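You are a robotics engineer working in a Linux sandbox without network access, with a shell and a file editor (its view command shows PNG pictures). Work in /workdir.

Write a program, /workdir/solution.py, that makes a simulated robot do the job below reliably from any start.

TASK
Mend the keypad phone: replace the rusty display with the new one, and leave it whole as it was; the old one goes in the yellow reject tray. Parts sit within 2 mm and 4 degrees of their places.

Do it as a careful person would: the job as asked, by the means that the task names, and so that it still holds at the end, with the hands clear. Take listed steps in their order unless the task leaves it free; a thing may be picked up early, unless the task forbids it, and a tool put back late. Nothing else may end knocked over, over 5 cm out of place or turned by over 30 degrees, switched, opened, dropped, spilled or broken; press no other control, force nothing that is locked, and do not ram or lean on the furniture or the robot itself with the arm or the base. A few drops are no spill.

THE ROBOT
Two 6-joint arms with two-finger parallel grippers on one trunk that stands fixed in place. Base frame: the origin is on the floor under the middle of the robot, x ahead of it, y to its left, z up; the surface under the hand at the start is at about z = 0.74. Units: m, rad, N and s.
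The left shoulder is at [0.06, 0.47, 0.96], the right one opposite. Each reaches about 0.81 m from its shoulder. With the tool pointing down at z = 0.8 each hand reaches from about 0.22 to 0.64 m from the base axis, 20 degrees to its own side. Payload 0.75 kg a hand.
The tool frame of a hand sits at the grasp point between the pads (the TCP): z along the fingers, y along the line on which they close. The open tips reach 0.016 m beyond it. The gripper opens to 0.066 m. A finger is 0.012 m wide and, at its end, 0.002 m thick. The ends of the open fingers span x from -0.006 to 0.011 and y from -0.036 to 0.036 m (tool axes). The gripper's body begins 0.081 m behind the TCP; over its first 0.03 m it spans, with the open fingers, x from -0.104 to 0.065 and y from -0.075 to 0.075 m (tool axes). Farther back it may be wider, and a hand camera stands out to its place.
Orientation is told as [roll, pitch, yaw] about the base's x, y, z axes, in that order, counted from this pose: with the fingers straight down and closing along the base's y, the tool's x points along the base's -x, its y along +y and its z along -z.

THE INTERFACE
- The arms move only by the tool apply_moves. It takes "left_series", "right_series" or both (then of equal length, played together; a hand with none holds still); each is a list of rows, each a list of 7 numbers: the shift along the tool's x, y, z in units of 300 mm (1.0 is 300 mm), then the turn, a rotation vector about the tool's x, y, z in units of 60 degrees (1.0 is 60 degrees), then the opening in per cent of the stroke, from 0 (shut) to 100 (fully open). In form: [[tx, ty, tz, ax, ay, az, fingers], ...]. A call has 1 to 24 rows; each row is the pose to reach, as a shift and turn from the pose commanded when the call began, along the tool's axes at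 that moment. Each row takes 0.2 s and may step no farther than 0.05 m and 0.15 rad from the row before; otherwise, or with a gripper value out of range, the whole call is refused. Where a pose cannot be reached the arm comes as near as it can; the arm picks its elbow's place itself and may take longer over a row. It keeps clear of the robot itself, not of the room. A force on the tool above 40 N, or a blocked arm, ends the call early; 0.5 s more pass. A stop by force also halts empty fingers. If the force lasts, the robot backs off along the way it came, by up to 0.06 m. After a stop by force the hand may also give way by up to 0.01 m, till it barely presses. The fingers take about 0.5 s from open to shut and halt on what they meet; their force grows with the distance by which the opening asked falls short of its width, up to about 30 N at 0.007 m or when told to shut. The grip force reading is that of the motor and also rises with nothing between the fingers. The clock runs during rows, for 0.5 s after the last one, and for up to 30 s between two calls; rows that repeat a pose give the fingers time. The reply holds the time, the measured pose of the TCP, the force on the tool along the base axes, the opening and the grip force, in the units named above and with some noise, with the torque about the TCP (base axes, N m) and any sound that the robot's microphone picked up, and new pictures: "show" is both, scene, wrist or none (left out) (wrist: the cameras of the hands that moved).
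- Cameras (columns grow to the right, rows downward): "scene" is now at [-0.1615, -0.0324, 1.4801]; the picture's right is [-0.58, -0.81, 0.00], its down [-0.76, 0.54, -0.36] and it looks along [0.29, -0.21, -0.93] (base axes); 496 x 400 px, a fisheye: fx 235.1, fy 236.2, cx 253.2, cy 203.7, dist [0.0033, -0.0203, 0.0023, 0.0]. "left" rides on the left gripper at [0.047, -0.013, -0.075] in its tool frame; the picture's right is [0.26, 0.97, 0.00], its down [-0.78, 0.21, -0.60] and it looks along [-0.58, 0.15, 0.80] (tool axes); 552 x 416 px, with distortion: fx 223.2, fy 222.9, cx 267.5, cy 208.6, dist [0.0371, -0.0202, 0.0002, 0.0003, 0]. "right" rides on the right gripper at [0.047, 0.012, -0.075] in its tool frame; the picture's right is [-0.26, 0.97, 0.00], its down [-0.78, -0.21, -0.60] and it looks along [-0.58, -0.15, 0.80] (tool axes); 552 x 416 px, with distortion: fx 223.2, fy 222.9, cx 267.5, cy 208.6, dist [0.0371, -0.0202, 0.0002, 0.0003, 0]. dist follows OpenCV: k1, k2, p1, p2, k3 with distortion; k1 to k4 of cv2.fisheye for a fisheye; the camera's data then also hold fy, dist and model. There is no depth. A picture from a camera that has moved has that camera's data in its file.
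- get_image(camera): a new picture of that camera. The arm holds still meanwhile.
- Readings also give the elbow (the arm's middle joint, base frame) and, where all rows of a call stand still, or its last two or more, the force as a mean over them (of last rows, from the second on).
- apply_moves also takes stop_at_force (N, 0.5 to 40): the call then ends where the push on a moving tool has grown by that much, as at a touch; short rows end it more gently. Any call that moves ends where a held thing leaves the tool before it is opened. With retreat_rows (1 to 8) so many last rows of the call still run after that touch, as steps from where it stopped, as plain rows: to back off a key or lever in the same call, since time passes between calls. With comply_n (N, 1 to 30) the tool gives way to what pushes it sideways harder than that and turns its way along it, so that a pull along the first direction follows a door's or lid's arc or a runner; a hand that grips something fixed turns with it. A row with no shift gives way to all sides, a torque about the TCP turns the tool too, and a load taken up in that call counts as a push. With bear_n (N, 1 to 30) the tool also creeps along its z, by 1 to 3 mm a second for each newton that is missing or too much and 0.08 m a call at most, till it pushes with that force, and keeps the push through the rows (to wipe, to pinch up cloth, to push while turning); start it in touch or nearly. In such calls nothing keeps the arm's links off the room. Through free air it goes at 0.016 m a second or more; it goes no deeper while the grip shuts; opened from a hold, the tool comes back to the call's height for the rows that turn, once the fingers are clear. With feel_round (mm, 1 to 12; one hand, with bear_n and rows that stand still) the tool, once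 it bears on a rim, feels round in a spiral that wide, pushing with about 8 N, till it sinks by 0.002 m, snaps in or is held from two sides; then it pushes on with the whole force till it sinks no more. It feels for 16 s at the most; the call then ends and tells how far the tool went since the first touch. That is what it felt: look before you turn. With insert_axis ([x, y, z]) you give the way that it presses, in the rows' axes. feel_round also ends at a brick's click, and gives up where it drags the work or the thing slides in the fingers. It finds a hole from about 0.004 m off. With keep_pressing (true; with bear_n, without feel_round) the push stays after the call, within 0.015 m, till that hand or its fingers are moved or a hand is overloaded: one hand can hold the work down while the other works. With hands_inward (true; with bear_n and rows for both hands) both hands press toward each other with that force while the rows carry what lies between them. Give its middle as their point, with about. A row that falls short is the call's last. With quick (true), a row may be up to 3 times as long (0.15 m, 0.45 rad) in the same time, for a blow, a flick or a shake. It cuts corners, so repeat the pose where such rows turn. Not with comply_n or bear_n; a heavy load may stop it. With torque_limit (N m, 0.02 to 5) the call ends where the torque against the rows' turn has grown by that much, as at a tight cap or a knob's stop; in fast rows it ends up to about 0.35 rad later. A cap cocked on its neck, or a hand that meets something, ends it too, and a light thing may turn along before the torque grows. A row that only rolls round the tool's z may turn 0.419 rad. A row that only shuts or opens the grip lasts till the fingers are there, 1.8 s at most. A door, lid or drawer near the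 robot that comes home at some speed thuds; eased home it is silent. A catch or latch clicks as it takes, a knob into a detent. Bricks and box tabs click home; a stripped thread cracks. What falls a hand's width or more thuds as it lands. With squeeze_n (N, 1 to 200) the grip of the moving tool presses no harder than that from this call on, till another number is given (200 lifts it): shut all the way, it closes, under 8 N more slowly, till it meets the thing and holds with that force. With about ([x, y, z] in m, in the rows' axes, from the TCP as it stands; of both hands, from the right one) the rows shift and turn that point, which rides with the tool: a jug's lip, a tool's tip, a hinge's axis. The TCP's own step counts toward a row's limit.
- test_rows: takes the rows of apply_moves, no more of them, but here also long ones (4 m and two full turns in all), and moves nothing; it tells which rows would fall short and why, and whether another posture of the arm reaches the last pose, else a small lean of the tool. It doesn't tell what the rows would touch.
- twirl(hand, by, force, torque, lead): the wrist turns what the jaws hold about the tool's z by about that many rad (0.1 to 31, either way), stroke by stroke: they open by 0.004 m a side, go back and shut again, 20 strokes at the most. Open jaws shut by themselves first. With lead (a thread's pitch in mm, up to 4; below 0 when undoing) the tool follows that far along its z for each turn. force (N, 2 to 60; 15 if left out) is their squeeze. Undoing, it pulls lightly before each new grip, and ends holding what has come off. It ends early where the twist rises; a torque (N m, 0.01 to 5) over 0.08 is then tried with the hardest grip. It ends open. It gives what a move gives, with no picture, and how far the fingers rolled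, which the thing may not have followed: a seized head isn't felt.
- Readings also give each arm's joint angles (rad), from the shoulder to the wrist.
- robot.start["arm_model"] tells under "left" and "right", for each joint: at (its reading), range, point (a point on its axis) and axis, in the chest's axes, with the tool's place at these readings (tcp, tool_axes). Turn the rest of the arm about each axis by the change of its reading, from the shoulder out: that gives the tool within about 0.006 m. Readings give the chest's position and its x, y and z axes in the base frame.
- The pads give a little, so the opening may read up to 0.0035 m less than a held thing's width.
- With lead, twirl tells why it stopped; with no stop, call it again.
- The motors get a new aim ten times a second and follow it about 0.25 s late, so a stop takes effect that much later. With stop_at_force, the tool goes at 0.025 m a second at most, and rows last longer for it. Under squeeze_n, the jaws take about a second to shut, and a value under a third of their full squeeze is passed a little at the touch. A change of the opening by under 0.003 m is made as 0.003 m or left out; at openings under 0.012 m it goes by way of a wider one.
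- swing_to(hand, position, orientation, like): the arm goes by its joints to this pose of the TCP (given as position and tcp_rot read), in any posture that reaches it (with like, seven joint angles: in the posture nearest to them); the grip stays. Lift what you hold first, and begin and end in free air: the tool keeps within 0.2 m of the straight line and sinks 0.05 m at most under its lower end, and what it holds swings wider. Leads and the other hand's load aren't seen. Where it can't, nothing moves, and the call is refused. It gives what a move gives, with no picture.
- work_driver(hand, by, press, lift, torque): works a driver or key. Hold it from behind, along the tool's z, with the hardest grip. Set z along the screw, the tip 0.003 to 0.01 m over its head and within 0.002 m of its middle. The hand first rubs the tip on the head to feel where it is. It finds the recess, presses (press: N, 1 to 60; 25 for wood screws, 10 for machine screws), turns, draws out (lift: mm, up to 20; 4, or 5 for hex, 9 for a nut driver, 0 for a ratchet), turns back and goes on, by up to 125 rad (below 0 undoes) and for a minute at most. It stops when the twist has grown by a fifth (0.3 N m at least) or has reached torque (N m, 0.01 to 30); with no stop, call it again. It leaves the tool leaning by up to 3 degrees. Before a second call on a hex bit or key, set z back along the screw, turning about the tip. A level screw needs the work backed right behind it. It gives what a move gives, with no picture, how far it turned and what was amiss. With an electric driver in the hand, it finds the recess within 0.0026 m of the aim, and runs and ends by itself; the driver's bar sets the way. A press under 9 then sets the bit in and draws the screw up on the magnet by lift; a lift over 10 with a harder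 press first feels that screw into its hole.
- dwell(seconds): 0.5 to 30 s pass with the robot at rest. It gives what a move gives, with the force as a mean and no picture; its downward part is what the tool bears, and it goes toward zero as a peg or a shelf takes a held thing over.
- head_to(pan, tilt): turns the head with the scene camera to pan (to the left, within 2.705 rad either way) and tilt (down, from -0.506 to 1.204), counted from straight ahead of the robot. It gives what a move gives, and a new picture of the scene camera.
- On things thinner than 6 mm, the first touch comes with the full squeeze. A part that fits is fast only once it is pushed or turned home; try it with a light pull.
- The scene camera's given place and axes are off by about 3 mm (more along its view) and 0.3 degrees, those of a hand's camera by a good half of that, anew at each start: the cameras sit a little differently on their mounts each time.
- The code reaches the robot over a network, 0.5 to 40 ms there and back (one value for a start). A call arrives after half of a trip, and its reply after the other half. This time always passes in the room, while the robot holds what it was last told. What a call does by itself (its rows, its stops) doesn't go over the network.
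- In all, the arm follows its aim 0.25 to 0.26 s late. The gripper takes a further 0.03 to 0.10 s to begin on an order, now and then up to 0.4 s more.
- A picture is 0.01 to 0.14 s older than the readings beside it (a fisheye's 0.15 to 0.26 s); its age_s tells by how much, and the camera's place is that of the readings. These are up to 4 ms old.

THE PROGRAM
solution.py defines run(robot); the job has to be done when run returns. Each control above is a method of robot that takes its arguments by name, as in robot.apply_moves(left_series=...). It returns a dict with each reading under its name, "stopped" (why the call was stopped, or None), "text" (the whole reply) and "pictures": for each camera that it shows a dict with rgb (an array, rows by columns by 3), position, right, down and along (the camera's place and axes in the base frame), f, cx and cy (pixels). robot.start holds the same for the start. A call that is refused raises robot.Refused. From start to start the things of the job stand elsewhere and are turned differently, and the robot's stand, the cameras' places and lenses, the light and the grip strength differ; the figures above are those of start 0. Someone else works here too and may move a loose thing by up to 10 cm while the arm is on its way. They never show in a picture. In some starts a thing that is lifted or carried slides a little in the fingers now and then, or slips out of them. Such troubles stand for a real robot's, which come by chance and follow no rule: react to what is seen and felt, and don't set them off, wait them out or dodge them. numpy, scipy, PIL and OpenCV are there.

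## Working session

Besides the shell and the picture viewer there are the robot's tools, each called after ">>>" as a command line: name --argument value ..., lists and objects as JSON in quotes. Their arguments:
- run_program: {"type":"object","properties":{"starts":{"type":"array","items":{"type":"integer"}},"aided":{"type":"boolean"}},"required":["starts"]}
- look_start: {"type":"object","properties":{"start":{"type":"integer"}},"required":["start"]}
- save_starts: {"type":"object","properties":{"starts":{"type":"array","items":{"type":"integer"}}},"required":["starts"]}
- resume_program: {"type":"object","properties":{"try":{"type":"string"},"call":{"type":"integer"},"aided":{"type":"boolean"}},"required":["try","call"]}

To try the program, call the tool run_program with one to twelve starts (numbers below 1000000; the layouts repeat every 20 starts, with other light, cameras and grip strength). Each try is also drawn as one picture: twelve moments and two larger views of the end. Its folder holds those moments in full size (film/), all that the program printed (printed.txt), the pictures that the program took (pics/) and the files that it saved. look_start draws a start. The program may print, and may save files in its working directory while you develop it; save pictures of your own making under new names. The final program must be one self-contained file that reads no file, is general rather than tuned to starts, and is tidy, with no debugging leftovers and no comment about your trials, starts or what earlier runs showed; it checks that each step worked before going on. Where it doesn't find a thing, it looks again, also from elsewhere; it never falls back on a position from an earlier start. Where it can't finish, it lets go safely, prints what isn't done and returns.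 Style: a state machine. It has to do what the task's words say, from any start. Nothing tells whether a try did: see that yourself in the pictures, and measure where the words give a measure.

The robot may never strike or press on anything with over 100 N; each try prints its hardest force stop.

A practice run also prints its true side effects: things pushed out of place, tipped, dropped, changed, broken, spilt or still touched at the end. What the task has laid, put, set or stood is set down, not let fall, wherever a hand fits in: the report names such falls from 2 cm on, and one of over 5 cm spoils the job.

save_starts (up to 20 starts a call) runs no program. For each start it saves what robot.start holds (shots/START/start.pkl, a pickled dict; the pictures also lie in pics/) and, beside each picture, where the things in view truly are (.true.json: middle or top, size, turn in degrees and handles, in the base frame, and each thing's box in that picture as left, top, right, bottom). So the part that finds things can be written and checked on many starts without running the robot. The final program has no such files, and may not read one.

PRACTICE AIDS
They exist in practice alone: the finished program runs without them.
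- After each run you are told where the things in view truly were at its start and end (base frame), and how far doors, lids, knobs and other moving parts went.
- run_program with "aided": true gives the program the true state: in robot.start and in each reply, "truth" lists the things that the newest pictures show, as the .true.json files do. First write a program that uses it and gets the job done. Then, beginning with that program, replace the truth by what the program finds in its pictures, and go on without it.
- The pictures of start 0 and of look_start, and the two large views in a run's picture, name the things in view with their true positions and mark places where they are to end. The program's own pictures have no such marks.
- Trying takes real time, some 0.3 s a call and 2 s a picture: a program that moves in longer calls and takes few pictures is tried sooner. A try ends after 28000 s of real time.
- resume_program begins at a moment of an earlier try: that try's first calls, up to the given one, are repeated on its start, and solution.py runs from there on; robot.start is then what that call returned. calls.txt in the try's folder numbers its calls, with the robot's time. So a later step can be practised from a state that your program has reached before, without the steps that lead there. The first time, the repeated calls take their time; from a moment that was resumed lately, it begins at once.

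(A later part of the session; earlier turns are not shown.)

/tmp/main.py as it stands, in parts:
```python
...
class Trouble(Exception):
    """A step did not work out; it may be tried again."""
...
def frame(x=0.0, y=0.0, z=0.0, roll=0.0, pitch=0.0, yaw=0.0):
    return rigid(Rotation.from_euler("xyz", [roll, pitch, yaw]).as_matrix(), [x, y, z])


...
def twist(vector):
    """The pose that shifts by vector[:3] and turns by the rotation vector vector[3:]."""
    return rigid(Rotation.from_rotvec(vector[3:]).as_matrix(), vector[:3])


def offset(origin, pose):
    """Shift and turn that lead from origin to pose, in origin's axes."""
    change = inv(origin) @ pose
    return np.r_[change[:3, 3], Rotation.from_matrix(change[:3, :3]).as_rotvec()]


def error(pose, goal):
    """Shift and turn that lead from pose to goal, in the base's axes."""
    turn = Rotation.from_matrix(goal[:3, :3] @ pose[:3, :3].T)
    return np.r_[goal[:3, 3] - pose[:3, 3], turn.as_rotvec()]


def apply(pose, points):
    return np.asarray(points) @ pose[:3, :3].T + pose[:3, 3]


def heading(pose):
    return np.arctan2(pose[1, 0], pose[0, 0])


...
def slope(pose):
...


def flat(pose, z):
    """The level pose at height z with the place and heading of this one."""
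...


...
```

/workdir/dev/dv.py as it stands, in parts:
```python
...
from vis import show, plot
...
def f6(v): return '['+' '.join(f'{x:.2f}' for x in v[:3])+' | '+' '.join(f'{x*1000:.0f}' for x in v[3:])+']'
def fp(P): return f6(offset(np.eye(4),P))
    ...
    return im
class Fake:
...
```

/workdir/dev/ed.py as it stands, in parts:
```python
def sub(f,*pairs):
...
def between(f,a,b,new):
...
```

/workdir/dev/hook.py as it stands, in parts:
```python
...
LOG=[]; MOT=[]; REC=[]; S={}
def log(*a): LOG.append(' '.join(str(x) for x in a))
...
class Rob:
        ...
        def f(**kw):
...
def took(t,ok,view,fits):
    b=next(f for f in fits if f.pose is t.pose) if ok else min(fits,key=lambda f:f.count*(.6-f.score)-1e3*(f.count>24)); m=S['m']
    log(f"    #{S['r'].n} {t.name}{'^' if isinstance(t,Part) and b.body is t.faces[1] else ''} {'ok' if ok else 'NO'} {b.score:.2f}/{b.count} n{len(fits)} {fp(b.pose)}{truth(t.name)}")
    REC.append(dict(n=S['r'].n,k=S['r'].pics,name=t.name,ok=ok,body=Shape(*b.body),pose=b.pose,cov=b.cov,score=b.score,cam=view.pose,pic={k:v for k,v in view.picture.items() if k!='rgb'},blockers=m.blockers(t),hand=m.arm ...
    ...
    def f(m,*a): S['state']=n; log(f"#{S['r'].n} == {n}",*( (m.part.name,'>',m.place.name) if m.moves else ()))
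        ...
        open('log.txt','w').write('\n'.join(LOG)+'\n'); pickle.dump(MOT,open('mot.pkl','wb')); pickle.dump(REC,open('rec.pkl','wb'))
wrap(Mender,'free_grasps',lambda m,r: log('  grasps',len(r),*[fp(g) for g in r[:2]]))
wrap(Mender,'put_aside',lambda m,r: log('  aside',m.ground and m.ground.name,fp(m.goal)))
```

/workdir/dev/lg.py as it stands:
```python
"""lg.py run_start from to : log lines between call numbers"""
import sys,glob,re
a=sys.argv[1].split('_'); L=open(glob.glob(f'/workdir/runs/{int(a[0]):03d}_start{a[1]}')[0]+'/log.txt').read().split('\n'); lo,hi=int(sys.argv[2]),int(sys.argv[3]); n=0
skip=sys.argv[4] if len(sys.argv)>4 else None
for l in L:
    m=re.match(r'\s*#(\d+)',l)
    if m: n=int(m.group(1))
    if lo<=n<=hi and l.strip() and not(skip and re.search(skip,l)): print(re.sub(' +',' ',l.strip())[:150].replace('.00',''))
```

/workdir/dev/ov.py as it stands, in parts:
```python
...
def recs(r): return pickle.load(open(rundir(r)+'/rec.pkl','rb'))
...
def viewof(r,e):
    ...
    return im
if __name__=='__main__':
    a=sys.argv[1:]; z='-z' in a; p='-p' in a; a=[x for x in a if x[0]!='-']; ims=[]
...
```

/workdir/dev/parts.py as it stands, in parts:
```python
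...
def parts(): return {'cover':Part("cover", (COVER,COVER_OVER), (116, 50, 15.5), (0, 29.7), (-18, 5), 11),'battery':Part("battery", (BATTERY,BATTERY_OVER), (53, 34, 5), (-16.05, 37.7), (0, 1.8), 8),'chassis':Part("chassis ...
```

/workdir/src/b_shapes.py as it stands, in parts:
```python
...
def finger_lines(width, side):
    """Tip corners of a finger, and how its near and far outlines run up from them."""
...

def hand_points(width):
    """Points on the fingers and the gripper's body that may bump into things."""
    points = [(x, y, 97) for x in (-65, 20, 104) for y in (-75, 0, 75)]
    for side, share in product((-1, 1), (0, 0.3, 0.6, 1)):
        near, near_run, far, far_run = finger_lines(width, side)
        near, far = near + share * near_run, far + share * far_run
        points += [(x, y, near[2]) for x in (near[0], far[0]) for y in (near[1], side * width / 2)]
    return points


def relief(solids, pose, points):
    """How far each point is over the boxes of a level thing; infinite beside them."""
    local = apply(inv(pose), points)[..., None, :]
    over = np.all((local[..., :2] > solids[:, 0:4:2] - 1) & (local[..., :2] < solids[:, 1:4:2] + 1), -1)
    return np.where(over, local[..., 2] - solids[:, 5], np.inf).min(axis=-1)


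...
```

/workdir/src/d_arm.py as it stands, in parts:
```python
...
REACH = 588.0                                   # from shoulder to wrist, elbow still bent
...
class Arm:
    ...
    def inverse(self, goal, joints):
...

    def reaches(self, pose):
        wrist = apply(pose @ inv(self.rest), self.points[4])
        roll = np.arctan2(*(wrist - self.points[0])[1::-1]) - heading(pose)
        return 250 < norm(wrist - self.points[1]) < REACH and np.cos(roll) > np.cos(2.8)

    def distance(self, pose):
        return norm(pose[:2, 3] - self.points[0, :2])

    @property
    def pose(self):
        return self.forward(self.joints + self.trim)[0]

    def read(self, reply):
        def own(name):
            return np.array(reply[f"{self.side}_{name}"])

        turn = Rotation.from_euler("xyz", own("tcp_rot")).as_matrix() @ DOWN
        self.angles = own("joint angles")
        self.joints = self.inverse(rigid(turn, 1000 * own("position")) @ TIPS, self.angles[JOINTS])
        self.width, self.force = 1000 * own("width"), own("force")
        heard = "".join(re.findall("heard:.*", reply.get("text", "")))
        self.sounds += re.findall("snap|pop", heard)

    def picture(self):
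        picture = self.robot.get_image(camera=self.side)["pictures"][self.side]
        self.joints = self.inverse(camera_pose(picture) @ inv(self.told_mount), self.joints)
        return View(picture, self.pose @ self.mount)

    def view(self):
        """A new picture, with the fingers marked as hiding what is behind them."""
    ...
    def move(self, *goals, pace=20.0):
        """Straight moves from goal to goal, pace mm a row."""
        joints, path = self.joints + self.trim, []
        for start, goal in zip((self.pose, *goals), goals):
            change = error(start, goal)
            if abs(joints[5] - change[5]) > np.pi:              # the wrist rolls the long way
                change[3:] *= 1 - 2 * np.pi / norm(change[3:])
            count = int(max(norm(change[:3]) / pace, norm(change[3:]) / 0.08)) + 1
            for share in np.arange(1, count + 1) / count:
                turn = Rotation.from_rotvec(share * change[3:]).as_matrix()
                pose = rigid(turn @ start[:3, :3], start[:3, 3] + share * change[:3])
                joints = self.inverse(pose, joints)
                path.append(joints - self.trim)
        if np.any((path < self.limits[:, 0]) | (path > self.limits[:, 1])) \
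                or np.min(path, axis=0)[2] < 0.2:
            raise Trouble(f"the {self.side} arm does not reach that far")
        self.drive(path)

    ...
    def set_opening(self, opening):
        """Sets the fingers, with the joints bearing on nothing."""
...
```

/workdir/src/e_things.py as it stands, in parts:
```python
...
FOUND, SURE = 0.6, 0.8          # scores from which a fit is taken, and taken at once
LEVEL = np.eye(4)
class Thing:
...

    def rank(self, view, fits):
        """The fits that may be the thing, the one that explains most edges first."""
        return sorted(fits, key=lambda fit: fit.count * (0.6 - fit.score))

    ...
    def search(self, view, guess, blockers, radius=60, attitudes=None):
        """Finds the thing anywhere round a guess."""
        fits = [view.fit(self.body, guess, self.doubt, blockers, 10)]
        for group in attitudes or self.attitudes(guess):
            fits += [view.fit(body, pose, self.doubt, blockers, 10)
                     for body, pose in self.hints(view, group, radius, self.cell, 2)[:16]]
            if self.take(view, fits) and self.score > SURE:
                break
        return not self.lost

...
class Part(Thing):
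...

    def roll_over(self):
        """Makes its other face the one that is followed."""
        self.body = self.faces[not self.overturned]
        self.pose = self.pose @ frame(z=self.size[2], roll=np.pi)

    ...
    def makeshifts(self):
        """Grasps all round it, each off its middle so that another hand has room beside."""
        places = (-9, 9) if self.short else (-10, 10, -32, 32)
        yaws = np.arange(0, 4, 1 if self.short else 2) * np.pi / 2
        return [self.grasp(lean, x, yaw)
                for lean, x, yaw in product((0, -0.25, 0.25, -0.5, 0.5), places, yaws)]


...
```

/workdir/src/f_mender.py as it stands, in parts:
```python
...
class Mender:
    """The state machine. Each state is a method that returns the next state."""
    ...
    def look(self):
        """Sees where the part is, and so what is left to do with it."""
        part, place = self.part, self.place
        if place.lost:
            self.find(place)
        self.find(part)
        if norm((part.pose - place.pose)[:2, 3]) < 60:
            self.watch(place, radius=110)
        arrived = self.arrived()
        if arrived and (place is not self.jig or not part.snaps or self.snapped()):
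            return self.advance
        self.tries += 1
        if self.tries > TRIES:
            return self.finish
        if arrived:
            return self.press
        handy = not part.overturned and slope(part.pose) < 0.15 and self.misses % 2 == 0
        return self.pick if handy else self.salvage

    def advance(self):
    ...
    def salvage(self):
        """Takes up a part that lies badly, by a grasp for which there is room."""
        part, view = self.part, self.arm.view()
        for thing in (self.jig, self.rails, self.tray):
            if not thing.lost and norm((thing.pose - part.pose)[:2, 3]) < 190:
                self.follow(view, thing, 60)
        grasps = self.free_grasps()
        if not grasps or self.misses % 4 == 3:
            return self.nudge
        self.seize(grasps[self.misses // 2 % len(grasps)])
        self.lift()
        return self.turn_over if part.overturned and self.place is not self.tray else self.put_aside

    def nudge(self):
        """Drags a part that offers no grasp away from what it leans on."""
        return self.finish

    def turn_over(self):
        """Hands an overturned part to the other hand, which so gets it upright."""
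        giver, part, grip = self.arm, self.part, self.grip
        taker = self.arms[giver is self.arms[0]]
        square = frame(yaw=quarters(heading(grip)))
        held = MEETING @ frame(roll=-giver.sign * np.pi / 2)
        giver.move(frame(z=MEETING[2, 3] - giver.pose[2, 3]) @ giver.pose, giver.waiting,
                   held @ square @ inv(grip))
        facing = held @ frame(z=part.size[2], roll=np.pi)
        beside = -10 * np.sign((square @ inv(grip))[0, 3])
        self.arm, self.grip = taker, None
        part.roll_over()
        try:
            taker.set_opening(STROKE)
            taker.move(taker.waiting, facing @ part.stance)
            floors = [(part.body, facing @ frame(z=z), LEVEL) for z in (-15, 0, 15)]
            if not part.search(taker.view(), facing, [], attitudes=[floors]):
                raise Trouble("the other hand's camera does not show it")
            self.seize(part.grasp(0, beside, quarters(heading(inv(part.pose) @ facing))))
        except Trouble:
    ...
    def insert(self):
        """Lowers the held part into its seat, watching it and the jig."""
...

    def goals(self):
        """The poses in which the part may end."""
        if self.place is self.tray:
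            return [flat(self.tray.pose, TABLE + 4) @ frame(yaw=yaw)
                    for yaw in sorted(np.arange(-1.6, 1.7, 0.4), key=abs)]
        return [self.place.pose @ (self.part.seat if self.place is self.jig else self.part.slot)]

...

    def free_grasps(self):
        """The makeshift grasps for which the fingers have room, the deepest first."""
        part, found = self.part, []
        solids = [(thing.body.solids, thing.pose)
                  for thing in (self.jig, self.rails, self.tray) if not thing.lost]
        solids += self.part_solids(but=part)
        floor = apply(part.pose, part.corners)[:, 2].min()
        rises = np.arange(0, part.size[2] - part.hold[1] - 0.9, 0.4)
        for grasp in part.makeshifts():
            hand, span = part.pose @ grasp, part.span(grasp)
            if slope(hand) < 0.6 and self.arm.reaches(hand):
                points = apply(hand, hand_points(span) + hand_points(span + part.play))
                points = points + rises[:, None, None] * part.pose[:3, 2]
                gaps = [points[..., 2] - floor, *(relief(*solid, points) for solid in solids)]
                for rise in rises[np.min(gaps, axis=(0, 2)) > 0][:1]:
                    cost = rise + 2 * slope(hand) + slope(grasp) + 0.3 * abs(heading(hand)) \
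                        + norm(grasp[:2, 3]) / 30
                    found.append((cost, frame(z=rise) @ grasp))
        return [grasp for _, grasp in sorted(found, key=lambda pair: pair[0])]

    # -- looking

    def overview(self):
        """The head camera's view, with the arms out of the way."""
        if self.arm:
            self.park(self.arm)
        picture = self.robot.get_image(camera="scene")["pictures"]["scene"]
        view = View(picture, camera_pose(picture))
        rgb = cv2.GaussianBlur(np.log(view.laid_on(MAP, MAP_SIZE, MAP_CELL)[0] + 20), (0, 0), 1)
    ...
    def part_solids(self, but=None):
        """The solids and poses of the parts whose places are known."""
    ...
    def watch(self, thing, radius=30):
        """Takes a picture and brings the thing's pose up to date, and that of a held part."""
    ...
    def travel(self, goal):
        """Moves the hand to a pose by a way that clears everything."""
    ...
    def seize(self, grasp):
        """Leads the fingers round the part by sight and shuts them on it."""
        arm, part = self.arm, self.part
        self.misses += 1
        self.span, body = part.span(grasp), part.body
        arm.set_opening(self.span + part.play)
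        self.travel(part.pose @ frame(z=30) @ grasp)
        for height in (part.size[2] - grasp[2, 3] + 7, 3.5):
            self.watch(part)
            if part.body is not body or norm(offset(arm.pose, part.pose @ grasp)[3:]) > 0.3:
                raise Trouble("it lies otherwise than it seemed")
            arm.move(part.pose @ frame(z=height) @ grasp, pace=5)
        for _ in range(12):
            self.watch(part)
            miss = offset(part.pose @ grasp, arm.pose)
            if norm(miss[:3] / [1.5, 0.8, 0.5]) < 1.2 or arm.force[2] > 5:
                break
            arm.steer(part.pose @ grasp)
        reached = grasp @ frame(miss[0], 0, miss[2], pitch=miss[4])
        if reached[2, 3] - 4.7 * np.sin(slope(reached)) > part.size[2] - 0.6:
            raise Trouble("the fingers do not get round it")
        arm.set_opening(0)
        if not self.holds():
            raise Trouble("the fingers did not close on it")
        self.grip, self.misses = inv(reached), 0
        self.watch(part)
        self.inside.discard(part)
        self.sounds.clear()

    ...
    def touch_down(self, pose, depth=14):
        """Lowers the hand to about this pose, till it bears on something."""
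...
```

```bash
cd /workdir; python3 dev/ov.py x 27_0:35 27_6:140 27_8:38 27_9:44 27_11:116 27_11:312; python3 dev/lg.py 27_0 30 48 | cut -c1-140; echo; python3 dev/lg.py 27_11 112 133 | cut -c1-140
```

```text
#32 == recover cover > rails
-- release
open 61.0 -> 61.2 [361.11 -143.83 803.62 | -6 2 -29] f [-0.2 -0.1 -0.1]
move [0.42 -0.31 0.08 | -1 -2 -4] f [-0.2 0.7 -1.7]
#35 == look cover > rails
move [0.29 0.08 0.41 | 2 -1 -5] f [ 0.3 0.1 -1.8]
#37 cover ok 0.78/179 n13 [384 -194.34 752.13 | -329 72 -219] T[ 388 -185] z740 y169 t154
#37 cover^ ok 1/103 n29 [384.24 -195.15 750.63 | -424 57 -218] T[ 388 -185] z740 y169 t154
move [-0.50 -0.93 -0.42 | 0 -1 4] f [-0.1 0.3 1.5]
#39 cover^ ok 1/108 n13 [385.39 -194.85 750.53 | -423 52 -216] T[ 388 -185] z740 y169 t154
#39 == salvage cover > rails
#40 jig ok 0.99/87 n1 [385.36 -116.78 738.81 | 2 -1 -34] T[ 385 -110] z766 y0 t0
#40 rails ok 1/75 n1 [348.59 -315.68 741.89 | 1 0 -35]
grasps 6 [32 0 5 | 0 0 0] [32 0 6.16 | 0 -250 0]
open 61.0 -> 61.2 [359.22 -191.07 831.07 | -3 -3 -221] f [ 0.7 -0.2 -0.7]
move [-0.50 0.10 -1.51 | -3 -1 5] f [-3.2 -3. 0.4]
move [-0.75 0.01 -1.20 | -3 3 -6] f [-0.2 0. 1.8]
#44 cover^ ok 1/74 n1 [387.41 -190.64 752.26 | -444 30 -217] T[ 388 -185] z740 y169 t154
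move [0.49 0.88 1.38 | 8 1 3] f [-2.8 -2.2 3.4]
#46 cover^ ok 1/72 n1 [387.38 -190.57 752.44 | -447 27 -216] T[ 388 -185] z740 y169 t154
move [3.47 2.95 9.29 | 13 -6 19] f [-0.6 0.1 18.2]
#48 cover^ ok 1/70 n1 [387.39 -190.62 752.51 | -448 27 -216] T[ 388 -185] z740 y169 t154
PRINT cover to rails: the fingers do not get round it
#48 == recover cover > rails
-- release
open 61.0 -> 60.6 [422.76 -191.50 770.70 | -432 16 -191] f [2.3 2.3 5.2]
move [-0.06 -0.61 -2.59 | -3 -1 -2] f [ 1. -0.1 -2.3]

#114 == look battery > rails
move [-0.26 0.44 -0.06 | -1 4 -0] f [ 2. 2.8 -1.2]
#116 battery^ ok 1/84 n13 [360.33 -173.47 741.69 | -23 -258 -2987] T[ 359 -172] z740 y188 t170
move [-0.62 -0.04 -0.72 | -0 4 -3] f [0.3 0. 1.2]
#119 battery^ ok 1/84 n13 [357.33 -172.60 740.25 | -28 -281 -2982] T[ 359 -172] z740 y188 t170
#119 == salvage battery > rails
#120 jig ok 0.98/64 n1 [383.98 -109.90 739.87 | -0 -3 9] T[ 385 -110] z766 y0 t0
grasps 14 [-0 -9 1.80 | 0 0 1571] [-0 -9 2.96 | -196 196 1562]
open 61.0 -> 60.8 [373.93 -171.03 791.64 | -2 3 -3001] f [ 2. 0.6 -0.1]
## STOP stopped in row 21 (right hand): the force on the tool passed its limit at 40 N (the readings are from after the stop); the commanded
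PRINT battery to rails: the right arm stopped: stopped in row 21 (right hand): the force on the tool passed its limit at 40 N (the readings 
#123 == recover battery > rails
-- release
open 61.0 -> 60.0 [346.54 -169.23 779.26 | -251 -124 59] f [-1.1 -2.2 0.8]
move [2.52 3.93 4.84 | 25 -20 -4] f [ 0.7 0.1 -2.7]
#126 == look battery > rails
move [0.53 0.11 -1.47 | -3 1 -5] f [-1.3 -2.5 1. ]
#129 battery^ ok 1/84 n13 [357.18 -172.62 740.42 | -33 -281 -2983] T[ 359 -172] z740 y188 t170
#129 == salvage battery > rails
#130 jig ok 1/72 n1 [383.59 -109.78 739.73 | -0 -5 8] T[ 385 -110] z766 y0 t0
grasps 14 [-0 -9 1.80 | 0 0 1571] [-0 -9 2.96 | -196 196 1562]
open 61.0 -> 60.8 [371.42 -170.43 789.23 | -2 -4 -3003] f [ 0.9 1. -0.1]
## STOP stopped in row 19 (right hand): the force on the tool passed its limit at 42 N (the readings are from after the stop); the commanded
PRINT battery to rails: the right arm stopped: stopped in row 19 (right hand): the force on the tool passed its limit at 42 N (the readings 
#133 == recover battery > rails
-- release
open 61.0 -> 60.0 [345.34 -168.90 778.93 | -253 -116 156] f [-1.7 -1.9 0.1]
move [3.19 4.58 5.45 | 22 -16 5] f [ 0.8 -0.1 -1.5]
```

View /workdir/pics/v.png

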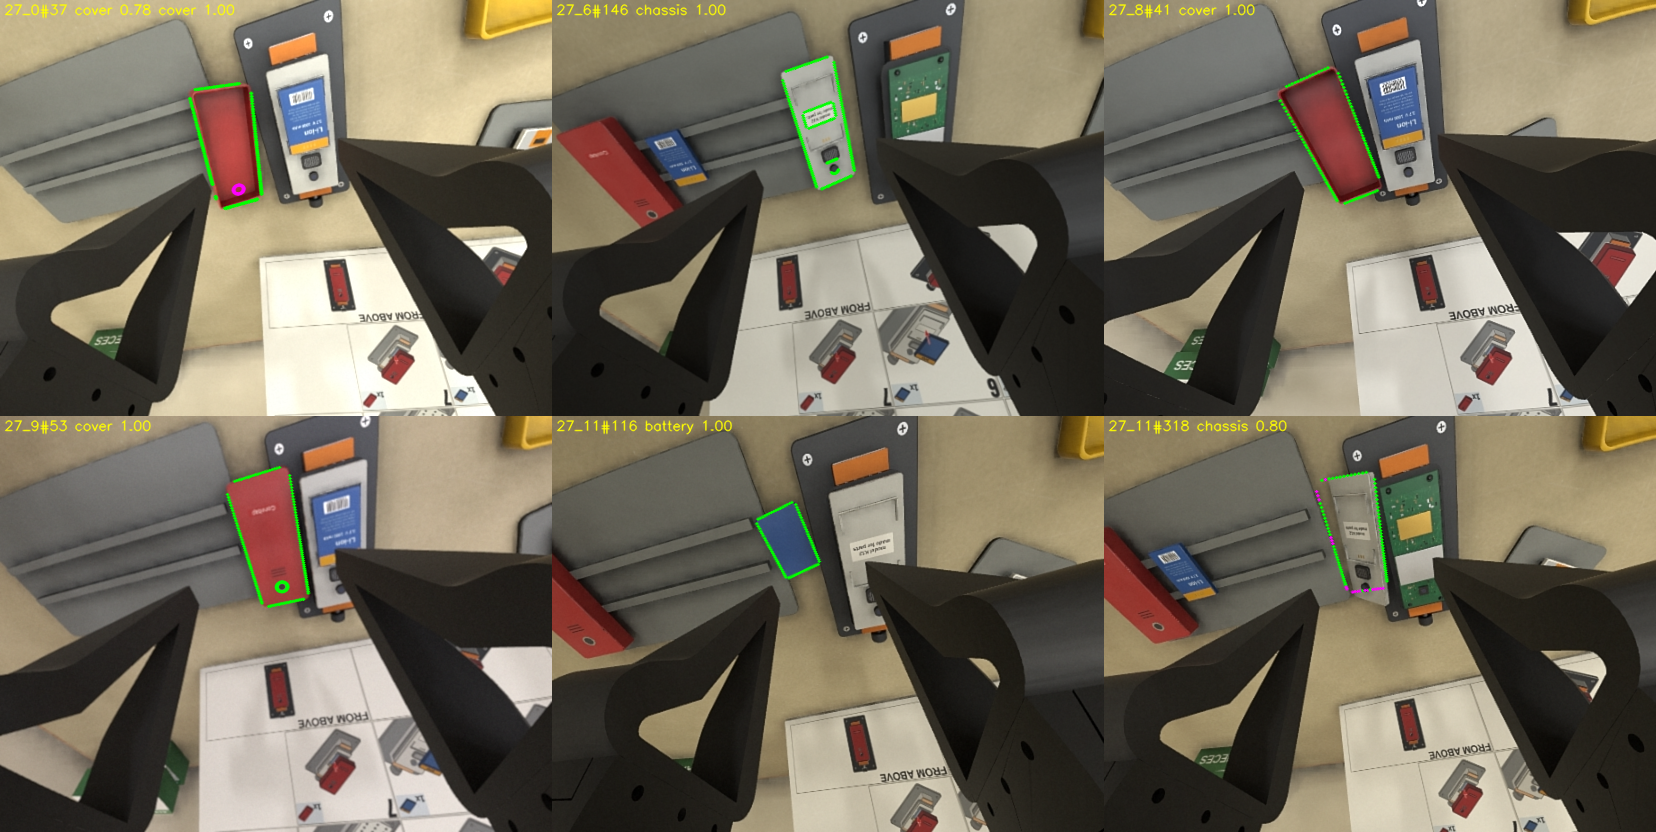

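```bash
cd /workdir; python3 dev/lg.py 27_7 58 142 'steer|move|touch|release|lift' | cut -c1-125
```

```text
#61 cover ok 0.97/186 n7 [359.19 -7.27 899.09 | -1602 -6 -47] T[355 0] z864 y-78 t89
open 61.0 -> 60.8 [325.34 65.31 889.29 | -1571 1 -5] f [ 0.1 0. -0.6]
#64 cover ok 1/159 n1 [358.49 -7.31 900.39 | -1593 -9 -41] T[355 0] z864 y-78 t89
#66 cover ok 0.97/160 n1 [358.08 -7.11 899.86 | -1593 -10 -40] T[355 0] z864 y-78 t89
#68 cover ok 0.97/157 n1 [358.31 -7.13 899.68 | -1592 -12 -39] T[355 0] z864 y-78 t89
#70 cover ok 0.97/157 n1 [358.33 -7.10 899.39 | -1592 -11 -39] T[355 0] z864 y-77 t89
#72 cover ok 0.97/156 n1 [358.32 -7.08 899.35 | -1591 -11 -39] T[355 0] z864 y-77 t89
#74 cover ok 0.96/155 n1 [358.52 -6.93 899.48 | -1590 -11 -39] T[355 0] z864 y-77 t89
#76 cover ok 0.99/155 n1 [358.57 -6.91 899.50 | -1590 -11 -39] T[355 0] z864 y-77 t89
#78 cover ok 0.97/155 n1 [358.62 -6.89 899.49 | -1590 -11 -39] T[355 0] z864 y-77 t89
#80 cover ok 0.98/156 n1 [358.60 -6.91 899.33 | -1591 -11 -39] T[355 0] z864 y-77 t89
#82 cover ok 0.97/156 n1 [358.58 -6.92 899.22 | -1591 -11 -39] T[355 0] z863 y-77 t89
#84 cover ok 0.96/156 n1 [358.59 -6.89 899.21 | -1591 -10 -39] T[355 0] z863 y-77 t89
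#86 cover ok 0.96/158 n1 [358.66 -6.83 899.37 | -1591 -11 -39] T[355 0] z863 y-77 t89
#88 cover ok 0.96/157 n1 [358.62 -6.86 899.45 | -1590 -11 -39] T[355 0] z863 y-77 t89
#90 cover ok 0.99/152 n1 [358.73 -6.85 899.26 | -1591 -12 -39] T[355 0] z863 y-77 t89
open 0 -> 49.3 [366.83 -0.71 897.53 | -1590 -0 -37] f [ 0.6 -1.7 -0.1]
#93 cover ok 0.91/138 n1 [359.85 -7.68 897.17 | -1591 -2 -39] T[356 0] z862 y-79 t89
open 66.0 -> 65.9 [342.05 -3.80 888.17 | 1562 3 -2] f [ 2.1 1.6 -2.3]
#98 == put_aside cover > rails
aside None [298 132 740 | 0 0 1047]
#98 == lay cover > rails
open 61.0 -> 61.2 [301.08 136.99 748.01 | -2 4 1051] f [-0.3 -0.8 -0.9]
#109 == look cover > rails
#111 cover ok 1/186 n13 [294.38 132.57 740.09 | 12 28 1048] T[296 130] z740 y57 t0
#111 == pick cover > rails
#116 cover ok 1/186 n13 [294.82 133.47 739.80 | 11 35 1048] T[296 130] z740 y57 t0
plan left 0 relay [274 -84 740 | 0 0 -1571]
open 61.0 -> 61.2 [278.81 110.27 818.81 | 4 5 1052] f [-0.3 0.1 -0.2]
#119 cover ok 1/186 n1 [295.52 131.48 740.31 | 12 16 1047] T[296 130] z740 y57 t0
#121 cover ok 1/186 n1 [295.68 131.91 740.14 | 11 15 1048] T[296 130] z740 y57 t0
#123 cover ok 1/186 n1 [296.03 131.81 740.10 | 10 12 1048] T[296 130] z740 y57 t0
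#125 cover ok 1/182 n1 [295.81 132.07 740.32 | 11 13 1048] T[296 130] z740 y57 t0
#127 cover ok 1/181 n1 [295.84 132.10 740.34 | 10 12 1048] T[296 130] z740 y57 t0
#129 cover ok 1/180 n1 [296.03 132.15 740.20 | 10 12 1048] T[296 130] z740 y57 t0
#131 cover ok 1/180 n1 [296.10 132.14 740.18 | 10 12 1048] T[296 130] z740 y57 t0
#133 cover ok 1/182 n1 [296.18 131.88 740.09 | 9 12 1048] T[296 130] z740 y57 t0
open 0 -> 49.0 [287.05 116.16 744.81 | 23 13 1045] f [ 1.1 -2.2 0.3]
#135 cover ok 1/161 n1 [296.26 131.85 740.12 | 18 18 1046] T[296 130] z740 y57 t0
level left [0.10 -0.03 0 | -6 -23 0] trim [ 8. -9. 18. -22. -27. 24.]
#137 == lay cover > rails
PRINT cover to rails: the left arm does not reach that far
#138 == recover cover > rails
#141 == put_aside cover > rails
aside None [274 -84 740 | 0 0 -1571]
#141 == lay cover > rails
PRINT cover to rails: the left arm does not reach that far
#142 == recover cover > rails
```

```bash
cd /workdir; python3 dev/lg.py 27_7 61 92 'cover ok' | cut -c1-70; python3 dev/lg.py 27_11 150 186 'steer|battery ok' | cut -c1-110
```

```text
open 61.0 -> 60.8 [325.34 65.31 889.29 | -1571 1 -5] f [ 0.1 0. -0.6]
move [0.55 0.36 -1.31 | 2 3 0] f [-1.2 0.9 1.4]
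move [-0.28 -0 2.09 | 0 -3 -1] f [-1. 0.7 -2.1]
move [0.20 -0.32 0.45 | -1 -5 -4] f [-2.6 1.6 1.9]
steer [0.13 0.38 -0.88 | -0 -3 -6] f [-1.3 2. 1.3]
steer [0.21 0.26 -0.49 | -1 -5 -6] f [-2.6 1.4 1.8]
steer [0.62 0.04 -0.45 | -1 -3 -6] f [-1.8 1.6 0.4]
steer [0.65 -0.32 -0.45 | -4 -3 -4] f [0.2 0.5 1. ]
steer [0.50 -0.34 -0.58 | -4 -3 -4] f [ 0.2 -0.3 0.3]
steer [0.28 -0.56 -0.68 | -4 -7 -2] f [ 0.9 -1.4 0.6]
steer [0.20 -0.44 -0.60 | -4 -5 -2] f [1.1 0.1 0.6]
steer [0.12 -0.43 -0.70 | -3 -5 -1] f [ 0.7 -1.1 0. ]
steer [-0.72 0.06 -1.51 | -1 -5 -3] f [ 1.2 -0.9 0.5]
steer [0.44 1.28 -2.19 | 1 1 -1] f [-0.4 -0.6 -0.1]
steer [-3.71 1.61 -4.92 | 3 1 -1] f [1. 0.2 0.4]
steer [-2.25 1.89 -4.10 | 4 9 -4] f [-1.3 1.4 -0.1]
open 0 -> 49.3 [366.83 -0.71 897.53 | -1590 -0 -37] f [ 0.6 -1.7 -0.1]
#151 battery^ ok 1/84 n1 [359.22 -174.05 742.83 | -53 -212 -3000] T[ 359 -172] z740 y188 t170
open 0 -> 51.8 [359.18 -164.78 744.63 | 37 119 -1440] f [0.9 0.9 2.2]
#153 battery^ ok 1/66 n1 [359.48 -174.04 743.01 | -56 -206 -3000] T[ 360 -172] z740 y188 t170
-- lift
move [0.36 0.14 0.51 | -1 1 2] f [ 0.9 1.2 -1.6]
move [-0.76 -0.52 -0.91 | 1 -0 3] f [ 1.6 1.1 -2.7]
#155 == turn_over battery > rails
move [1.04 0.05 0.26 | -1 -2 1] f [-0.7 -1.7 0.9]
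open 66.0 -> 66.0 [300.17 399.61 961.71 | -0 2 -2] f [-1.6 0.5 -1.7]
move [-0.35 -0.64 -0.38 | 6 3 -3] f [-1.2 1.4 2. ]
open 61.0 -> 61.0 [335.92 44.72 889.12 | -1564 11 3] f [ 0.4 -0.3 -2. ]
move [0.07 -1.15 -0.41 | -1 4 -5] f [-2. 2.3 1.7]
move [-0.36 0.39 0.38 | -0 4 2] f [-0.6 1.4 1.2]
move [-1.18 0.57 -2.25 | 6 5 -2] f [-1. 1.1 0.3]
open 0 -> 51.8 [349.73 -7.07 885.18 | -1496 -8 45] f [ 0.5 -0.5 -1.4]
open 66.0 -> 66.0 [341.88 -2.42 889.31 | 1560 192 196] f [ 0.3 1.2 -1.5]
move [-0.02 -0.54 -0.34 | 4 -3 1] f [-2.1 -2.6 -0.2]
move [-1.53 -0.57 -1.29 | 2 2 2] f [-2.6 2.2 -0.3]
#181 == put_aside battery > rails
aside None [274 -36 740 | 0 0 0]
#181 == lay battery > rails
## heard: thud
## STOP stopped in row 5 (left hand): the held thing left the tool; the commanded pose is now the measured one
PRINT battery to rails: the left arm stopped: stopped in row 5 (left hand): the held thing left the tool; the 
#182 == recover battery > rails
-- release
open 61.0 -> 61.0 [347.22 169.65 842.42 | -3 5 2] f [ 0.5 -1. -1.3]
move [2.39 -2.11 7.86 | -13 -12 -0] f [ 0.1 0.2 -1.5]
#185 == look battery > rails
move [-1.47 0.78 1.06 | 4 0 -2] f [ 2.4 -1.9 0.2]
```

```bash
cd /workdir; python3 - <<'E'
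import sys; sys.path.insert(0,'dev')
from ed import *
between('src/b_shapes.py','def hand_points','def relief','''def hand_points(width):
    """Points on the fingers and the gripper's body that may bump into things."""
    points = [(x, y, 97) for x in (-65, 20, 104) for y in (-75, 0, 75)]
    for side, z in product((-1, 1), (0, 6, 12, 20, 28, 36, 45, 55)):
        near, near_run, far, far_run = finger_lines(width, side)
        near, far = near + z / 30 * near_run, far + z / 30 * far_run
        points += product((near[0], 0, far[0]), (near[1], side * width / 2), (z,))
    return np.array(points)


''')
between('src/d_arm.py','    def reaches(self','    def distance','''    def wrist(self, pose):
        return apply(pose @ inv(self.rest), self.points[4])

    def bearings(self, pose):
        """The heading of the arm's plane, and how far the hand is turned out of it."""
        plane = np.arctan2(*(self.wrist(pose) - self.points[0])[1::-1])
        return np.array([plane, (heading(pose) - plane + np.pi) % (2 * np.pi) - np.pi])

    def reaches(self, pose):
        return 250 < norm(self.wrist(pose) - self.points[1]) < REACH \\
            and abs(self.bearings(pose)[1]) < 2.7

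''')
between('src/d_arm.py','            change = error(start, goal)\n','                joints = self.inverse(pose, joints)','''            shift, yaw = (goal - start)[:3, 3], np.sum(self.bearings(goal) - self.bearings(start))
            tilt = offset(frame(yaw=yaw) @ start, goal) * [0, 0, 0, 1, 1, 1]
            count = int(max(norm(shift) / pace, (abs(yaw) + norm(tilt)) / 0.08)) + 1
            for share in np.arange(1, count + 1) / count:
                pose = frame(yaw=share * yaw) @ start @ twist(share * tilt)
                pose[:3, 3] = start[:3, 3] + share * shift
''')
sub('src/e_things.py','''    def rank(self, view, fits):
        """The fits that may''','''    @property
    def plain(self):
        """Whether it was seen so well that no other attitude has to be tried."""
        return self.score > SURE

    def rank(self, view, fits):
        """The fits that may''','and self.score > SURE:\n                break','and self.plain:\n                break',
'''    def roll_over(self):''','''    @property
    def plain(self):
        return self.score > 0.9 and not self.overturned

    def take(self, view, fits):
        """An overturned part looks the same both ways round; it keeps the heading that it had."""
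        before = LEVEL if self.lost or not self.overturned else self.pose
        if super().take(view, fits) and self.overturned and self.pose[:3, 0] @ before[:3, 0] < 0:
            self.pose, self.sighting = (pose @ frame(yaw=np.pi) for pose in (self.pose, self.sighting))
            self.cov = self.cov * np.outer(*[(-1, -1, 1, -1, -1, 1)] * 2)
        return not self.lost

    def roll_over(self):''',
'(-10, 10, -32, 32)','(-10, 10, -28, 28, -46, 46)')
F='src/f_mender.py'
sub(F,'''        handy = not part.overturned and slope(part.pose) < 0.15 and self.misses % 2 == 0
        return self.pick if handy else self.salvage
''','''        return self.pick if self.handy() else self.salvage
''','''        grasps = self.free_grasps()
        if not grasps or self.misses % 4 == 3:
            return self.nudge
        self.seize(grasps[self.misses // 2 % len(grasps)])
''','''        if self.handy():
            return self.pick
        grasps = self.free_grasps(part.pose)
        if not grasps or self.misses % 3 == 2:
            return self.nudge
        self.seize(grasps[self.misses % len(grasps)][1])
''','''        for _ in range(12):
            self.watch(part)
            miss = offset(part.pose @ grasp, arm.pose)
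            if norm(miss[:3] / [1.5, 0.8, 0.5]) < 1.2 or''','''        for leeway in np.linspace(1.2, 3, 12):
            self.watch(part)
            miss = offset(part.pose @ grasp, arm.pose)
            if norm(miss[:3] / [1.5, 0.8, 0.5]) < leeway or''',
'''    def goals(self):''','''    def handy(self):
        """Whether the part lies so that its usual grasp is worth a try."""
        part = self.part
        points = apply(part.pose @ part.grasp(0), hand_points(part.size[1] + part.play))
        return not part.overturned and slope(part.pose) < 0.15 and self.misses % 3 == 0 \\
            and self.gaps(points).min() > -1.5

    def gaps(self, points, floor=-np.inf):
        """How far these points are over a floor, the fixtures and the other parts."""
        solids = [(thing.body.solids, thing.pose)
                  for thing in (self.jig, self.rails, self.tray) if not thing.lost]
        solids += self.part_solids(but=self.part)
        return np.min([points[..., 2] - floor, *(relief(*solid, points) for solid in solids)], 0)

    def goals(self):''')
between(F,'    def nudge(self):','    def turn_over','''    def nudge(self):
        """Pushes a part that offers no grasp to where there is more room."""
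        arm, part = self.arm, self.part
        pushes = self.free_pushes()
        self.misses += 1
        if not pushes:
            raise Trouble("there is no room to grip or push it")
        _, start, shift = pushes[self.misses // 4 % len(pushes)]
        start = inv(part.pose) @ start
        arm.set_opening(0)
        self.travel(frame(z=45) @ part.pose @ start)
        part.track(arm.view(), [])
        start = part.pose @ start
        self.touch_down(start, 1)
        for share in np.linspace(0, 1, int(norm(shift) / 8) + 1)[1:]:
            arm.move(frame(*(share * shift)) @ start, pace=4)
            if arm.force @ shift < -12 * norm(shift):
                break
        arm.move(frame(*(-4 * shift / norm(shift))) @ arm.pose, frame(z=50) @ arm.pose, pace=6)
        part.pose, self.misses = frame(*(0.7 * shift)) @ part.pose, 0
        return self.look

''')
between(F,'    def free_grasps(self):','    # -- looking','''    def free_grasps(self, pose):
        """Costs and makeshift grasps with room for the fingers, were the part in this pose."""
        part, found = self.part, []
        floor = apply(pose, part.corners)[:, 2].min()
        rises = np.arange(0, part.size[2] - part.hold[1] - 0.9, 0.4)
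        for grasp in part.makeshifts():
            hand, span = pose @ grasp, part.span(grasp)
            if slope(hand) < 0.65 and self.arm.reaches(hand):
                points = apply(hand, np.r_[hand_points(span), hand_points(span + part.play + 1)])
                gaps = self.gaps(points + rises[:, None, None] * pose[:3, 2], floor)
                for rise in rises[gaps.min(axis=1) > 0][:1]:
                    cost = rise + 2 * slope(hand) + slope(grasp) + 0.3 * abs(heading(hand))
                    found.append((cost + norm(grasp[:2, 3]) / 30, frame(z=rise) @ grasp))
        return sorted(found, key=lambda entry: entry[0])

    def free_pushes(self):
        """Costs, first poses and shifts of the shut fingers for pushing the part by an edge."""
        part, found = self.part, []
        floor = apply(part.pose, part.corners)[:, 2].min()
        inner = apply(part.pose, np.array(list(product(*[np.linspace(-0.42, 0.42, 5)] * 2, (0,)))) * part.size)
        for yaw, length in product(np.arange(4) * np.pi / 2, (30, 45, 60)):
            turn = frame(yaw=yaw)
            way = (part.pose @ turn)[:3, 0] * [1, 1, 0]
            way, level = way / norm(way), norm(way) > 0.7
            end = flat(frame(*(length * way)) @ part.pose, part.pose[2, 3])
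            if not level or end[0, 3] < 270 or apply(end, part.corners)[:, 0].max() > self.jig.pose[0, 3] + 118:
                continue
            track = np.linspace(0, length + 12, 10)[:, None, None] * way
            cost = length / 30 + 0.5 * max(-self.gaps(inner + track * length / (length + 12)).min(), 0)
            cost += min([20] + [cost for cost, _ in self.free_grasps(end)])
            along, across = np.abs(turn[:2, :2]) @ part.size[:2]
            for aside, roll, lean in product((0, -0.3, 0.3), (0, -0.3, 0.3), (0, 0.25, 0.45)):
                edge = apply(part.pose @ turn, (-along / 2, aside * across, part.size[2]))
                for depth in (7, 5, 3.5, 2.5, 1.5):
                    start = frame(*(edge - 12 * way - (0, 0, depth)), roll, -lean)
                    if self.arm.reaches(start) and self.arm.reaches(frame(*track[-1, 0]) @ start) \\
                            and self.gaps(apply(start, hand_points(0)) + track, floor).min() > 0.5:
                        found.append((cost + 5 / depth + 3 * abs(aside) + 2 * slope(start), start, track[-1, 0]))
                        break
        return sorted(found, key=lambda entry: entry[0])

''')
sub('dev/hook.py',"lambda m,r: log('  grasps',len(r),*[fp(g) for g in r[:2]]))","lambda m,r,p: p is m.part.pose and log('  grasps',len(r),*[f'{c:.1f} '+fp(g) for c,g in r[:2]]))\nwrap(Mender,'free_pushes',lambda m,r: log('  pushes',len(r),*[f'{c:.1f} {fp(inv(m.part.pose)@g)} {s.round()}' for c,g,s in r[:2]]))",
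"b=next(f for f in fits if f.pose is t.pose)","b=next(f for f in fits if f.pose is t.pose)")
E
cat > dev/replay.py <<'E'
"""rebuilds the planner's state at a recorded moment"""
from hook import *
import ov
def state(run,n,name):
    R=[e for e in ov.recs(run) if e['n']<=n and e['ok']]; m=Mender(Fake(int(run.split('_')[1])%20)); S['m']=m; S['r']=Rob(m.robot); m.arm=m.arms[R[-1]['side']=='left']
    for t in (m.jig,m.rails,m.tray,*m.parts):
        for e in R:
            if e['name']==t.name:
                t.pose,t.score,t.cov=e['pose'],e['score'],e['cov']; t.sighting=inv(e['cam'])@e['pose']
                if isinstance(t,Part): t.body=t.faces[len(e['body'].edges)!=len(t.faces[0].edges)]
    part=[p for p in m.parts if p.name==name][0]
    m.moves=m.moves[[p for p,_ in m.moves].index(part):]
    m.inside={p for p in m.parts[:5] if p is not part and (p.pose is None or norm((p.pose-m.jig.pose)[:2,3])<30)}
    return m
if __name__=='__main__':
    for a in sys.argv[1:]:
        run,n,name=a.split(':'); m=state(run,int(n),name); t=time.time(); LOG.clear()
        e=[e for e in ov.recs(run) if e['n']<=int(n) and e['name']==name][-1]; m.part.search(ov.viewof(run,e),e['pose'],[])
        print(a,'^'*m.part.overturned,f'{m.part.score:.2f}',f6(offset(m.jig.pose,m.part.pose)),'handy',m.handy()); LOG.clear(); m.free_grasps(m.part.pose); m.free_pushes(); print('\n'.join(LOG),f'{time.time()-t:.1f}s')
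E
python3 dev/replay.py 27_0:40:cover 27_6:148:chassis 27_8:43:cover 27_9:53:cover 27_11:120:battery 27_11:319:chassis
```

```text
Traceback (most recent call last):
  File "/workdir/dev/replay.py", line 17, in <module>
    run,n,name=a.split(':'); m=state(run,int(n),name); t=time.time(); LOG.clear()
                               ~~~~~^^^^^^^^^^^^^^^^^
  File "/workdir/dev/replay.py", line 5, in state
    R=[e for e in ov.recs(run) if e['n']<=n and e['ok']]; m=Mender(Fake(int(run.split('_')[1])%20)); S['m']=m; S['r']=Rob(m.robot); m.arm=m.arms[R[-1]['side']=='left']
                                                                                                                      ~~~^^^^^^^^^
  File "/workdir/dev/hook.py", line 12, in __init__
    def __init__(s,r): s.r=r; s.start=r.start; s.Refused=r.Refused; s.n=0; s.pics=0
                                                         ^^^^^^^^^
AttributeError: 'Fake' object has no attribute 'Refused'
```

```bash
cd /workdir && wc -l src/* dev/* && cat src/a_base.py src/b_shapes.py
```

```text
     90 src/a_base.py
    142 src/b_shapes.py
    164 src/c_view.py
    221 src/d_arm.py
    173 src/e_things.py
    601 src/f_mender.py
      0 dev/__pycache__
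     41 dev/base.py
      6 dev/build.py
     58 dev/cal1.py
     43 dev/cal2.py
     54 dev/ctl.py
     22 dev/drop.py
     20 dev/dv.py
      8 dev/ed.py
     70 dev/hook.py
     15 dev/ins.py
     24 dev/jm.py
     22 dev/kin.py
      8 dev/lg.py
     24 dev/ov.py
      2 dev/parts.py
     19 dev/replay.py
     25 dev/resid.py
     24 dev/resid2.py
     14 dev/seats.py
     21 dev/sm.py
    109 dev/trk.py
     60 dev/vis.py
     16 dev/x1.py
     24 dev/x2.py
   2120 totalwc: dev/__pycache__: Is a directory
```

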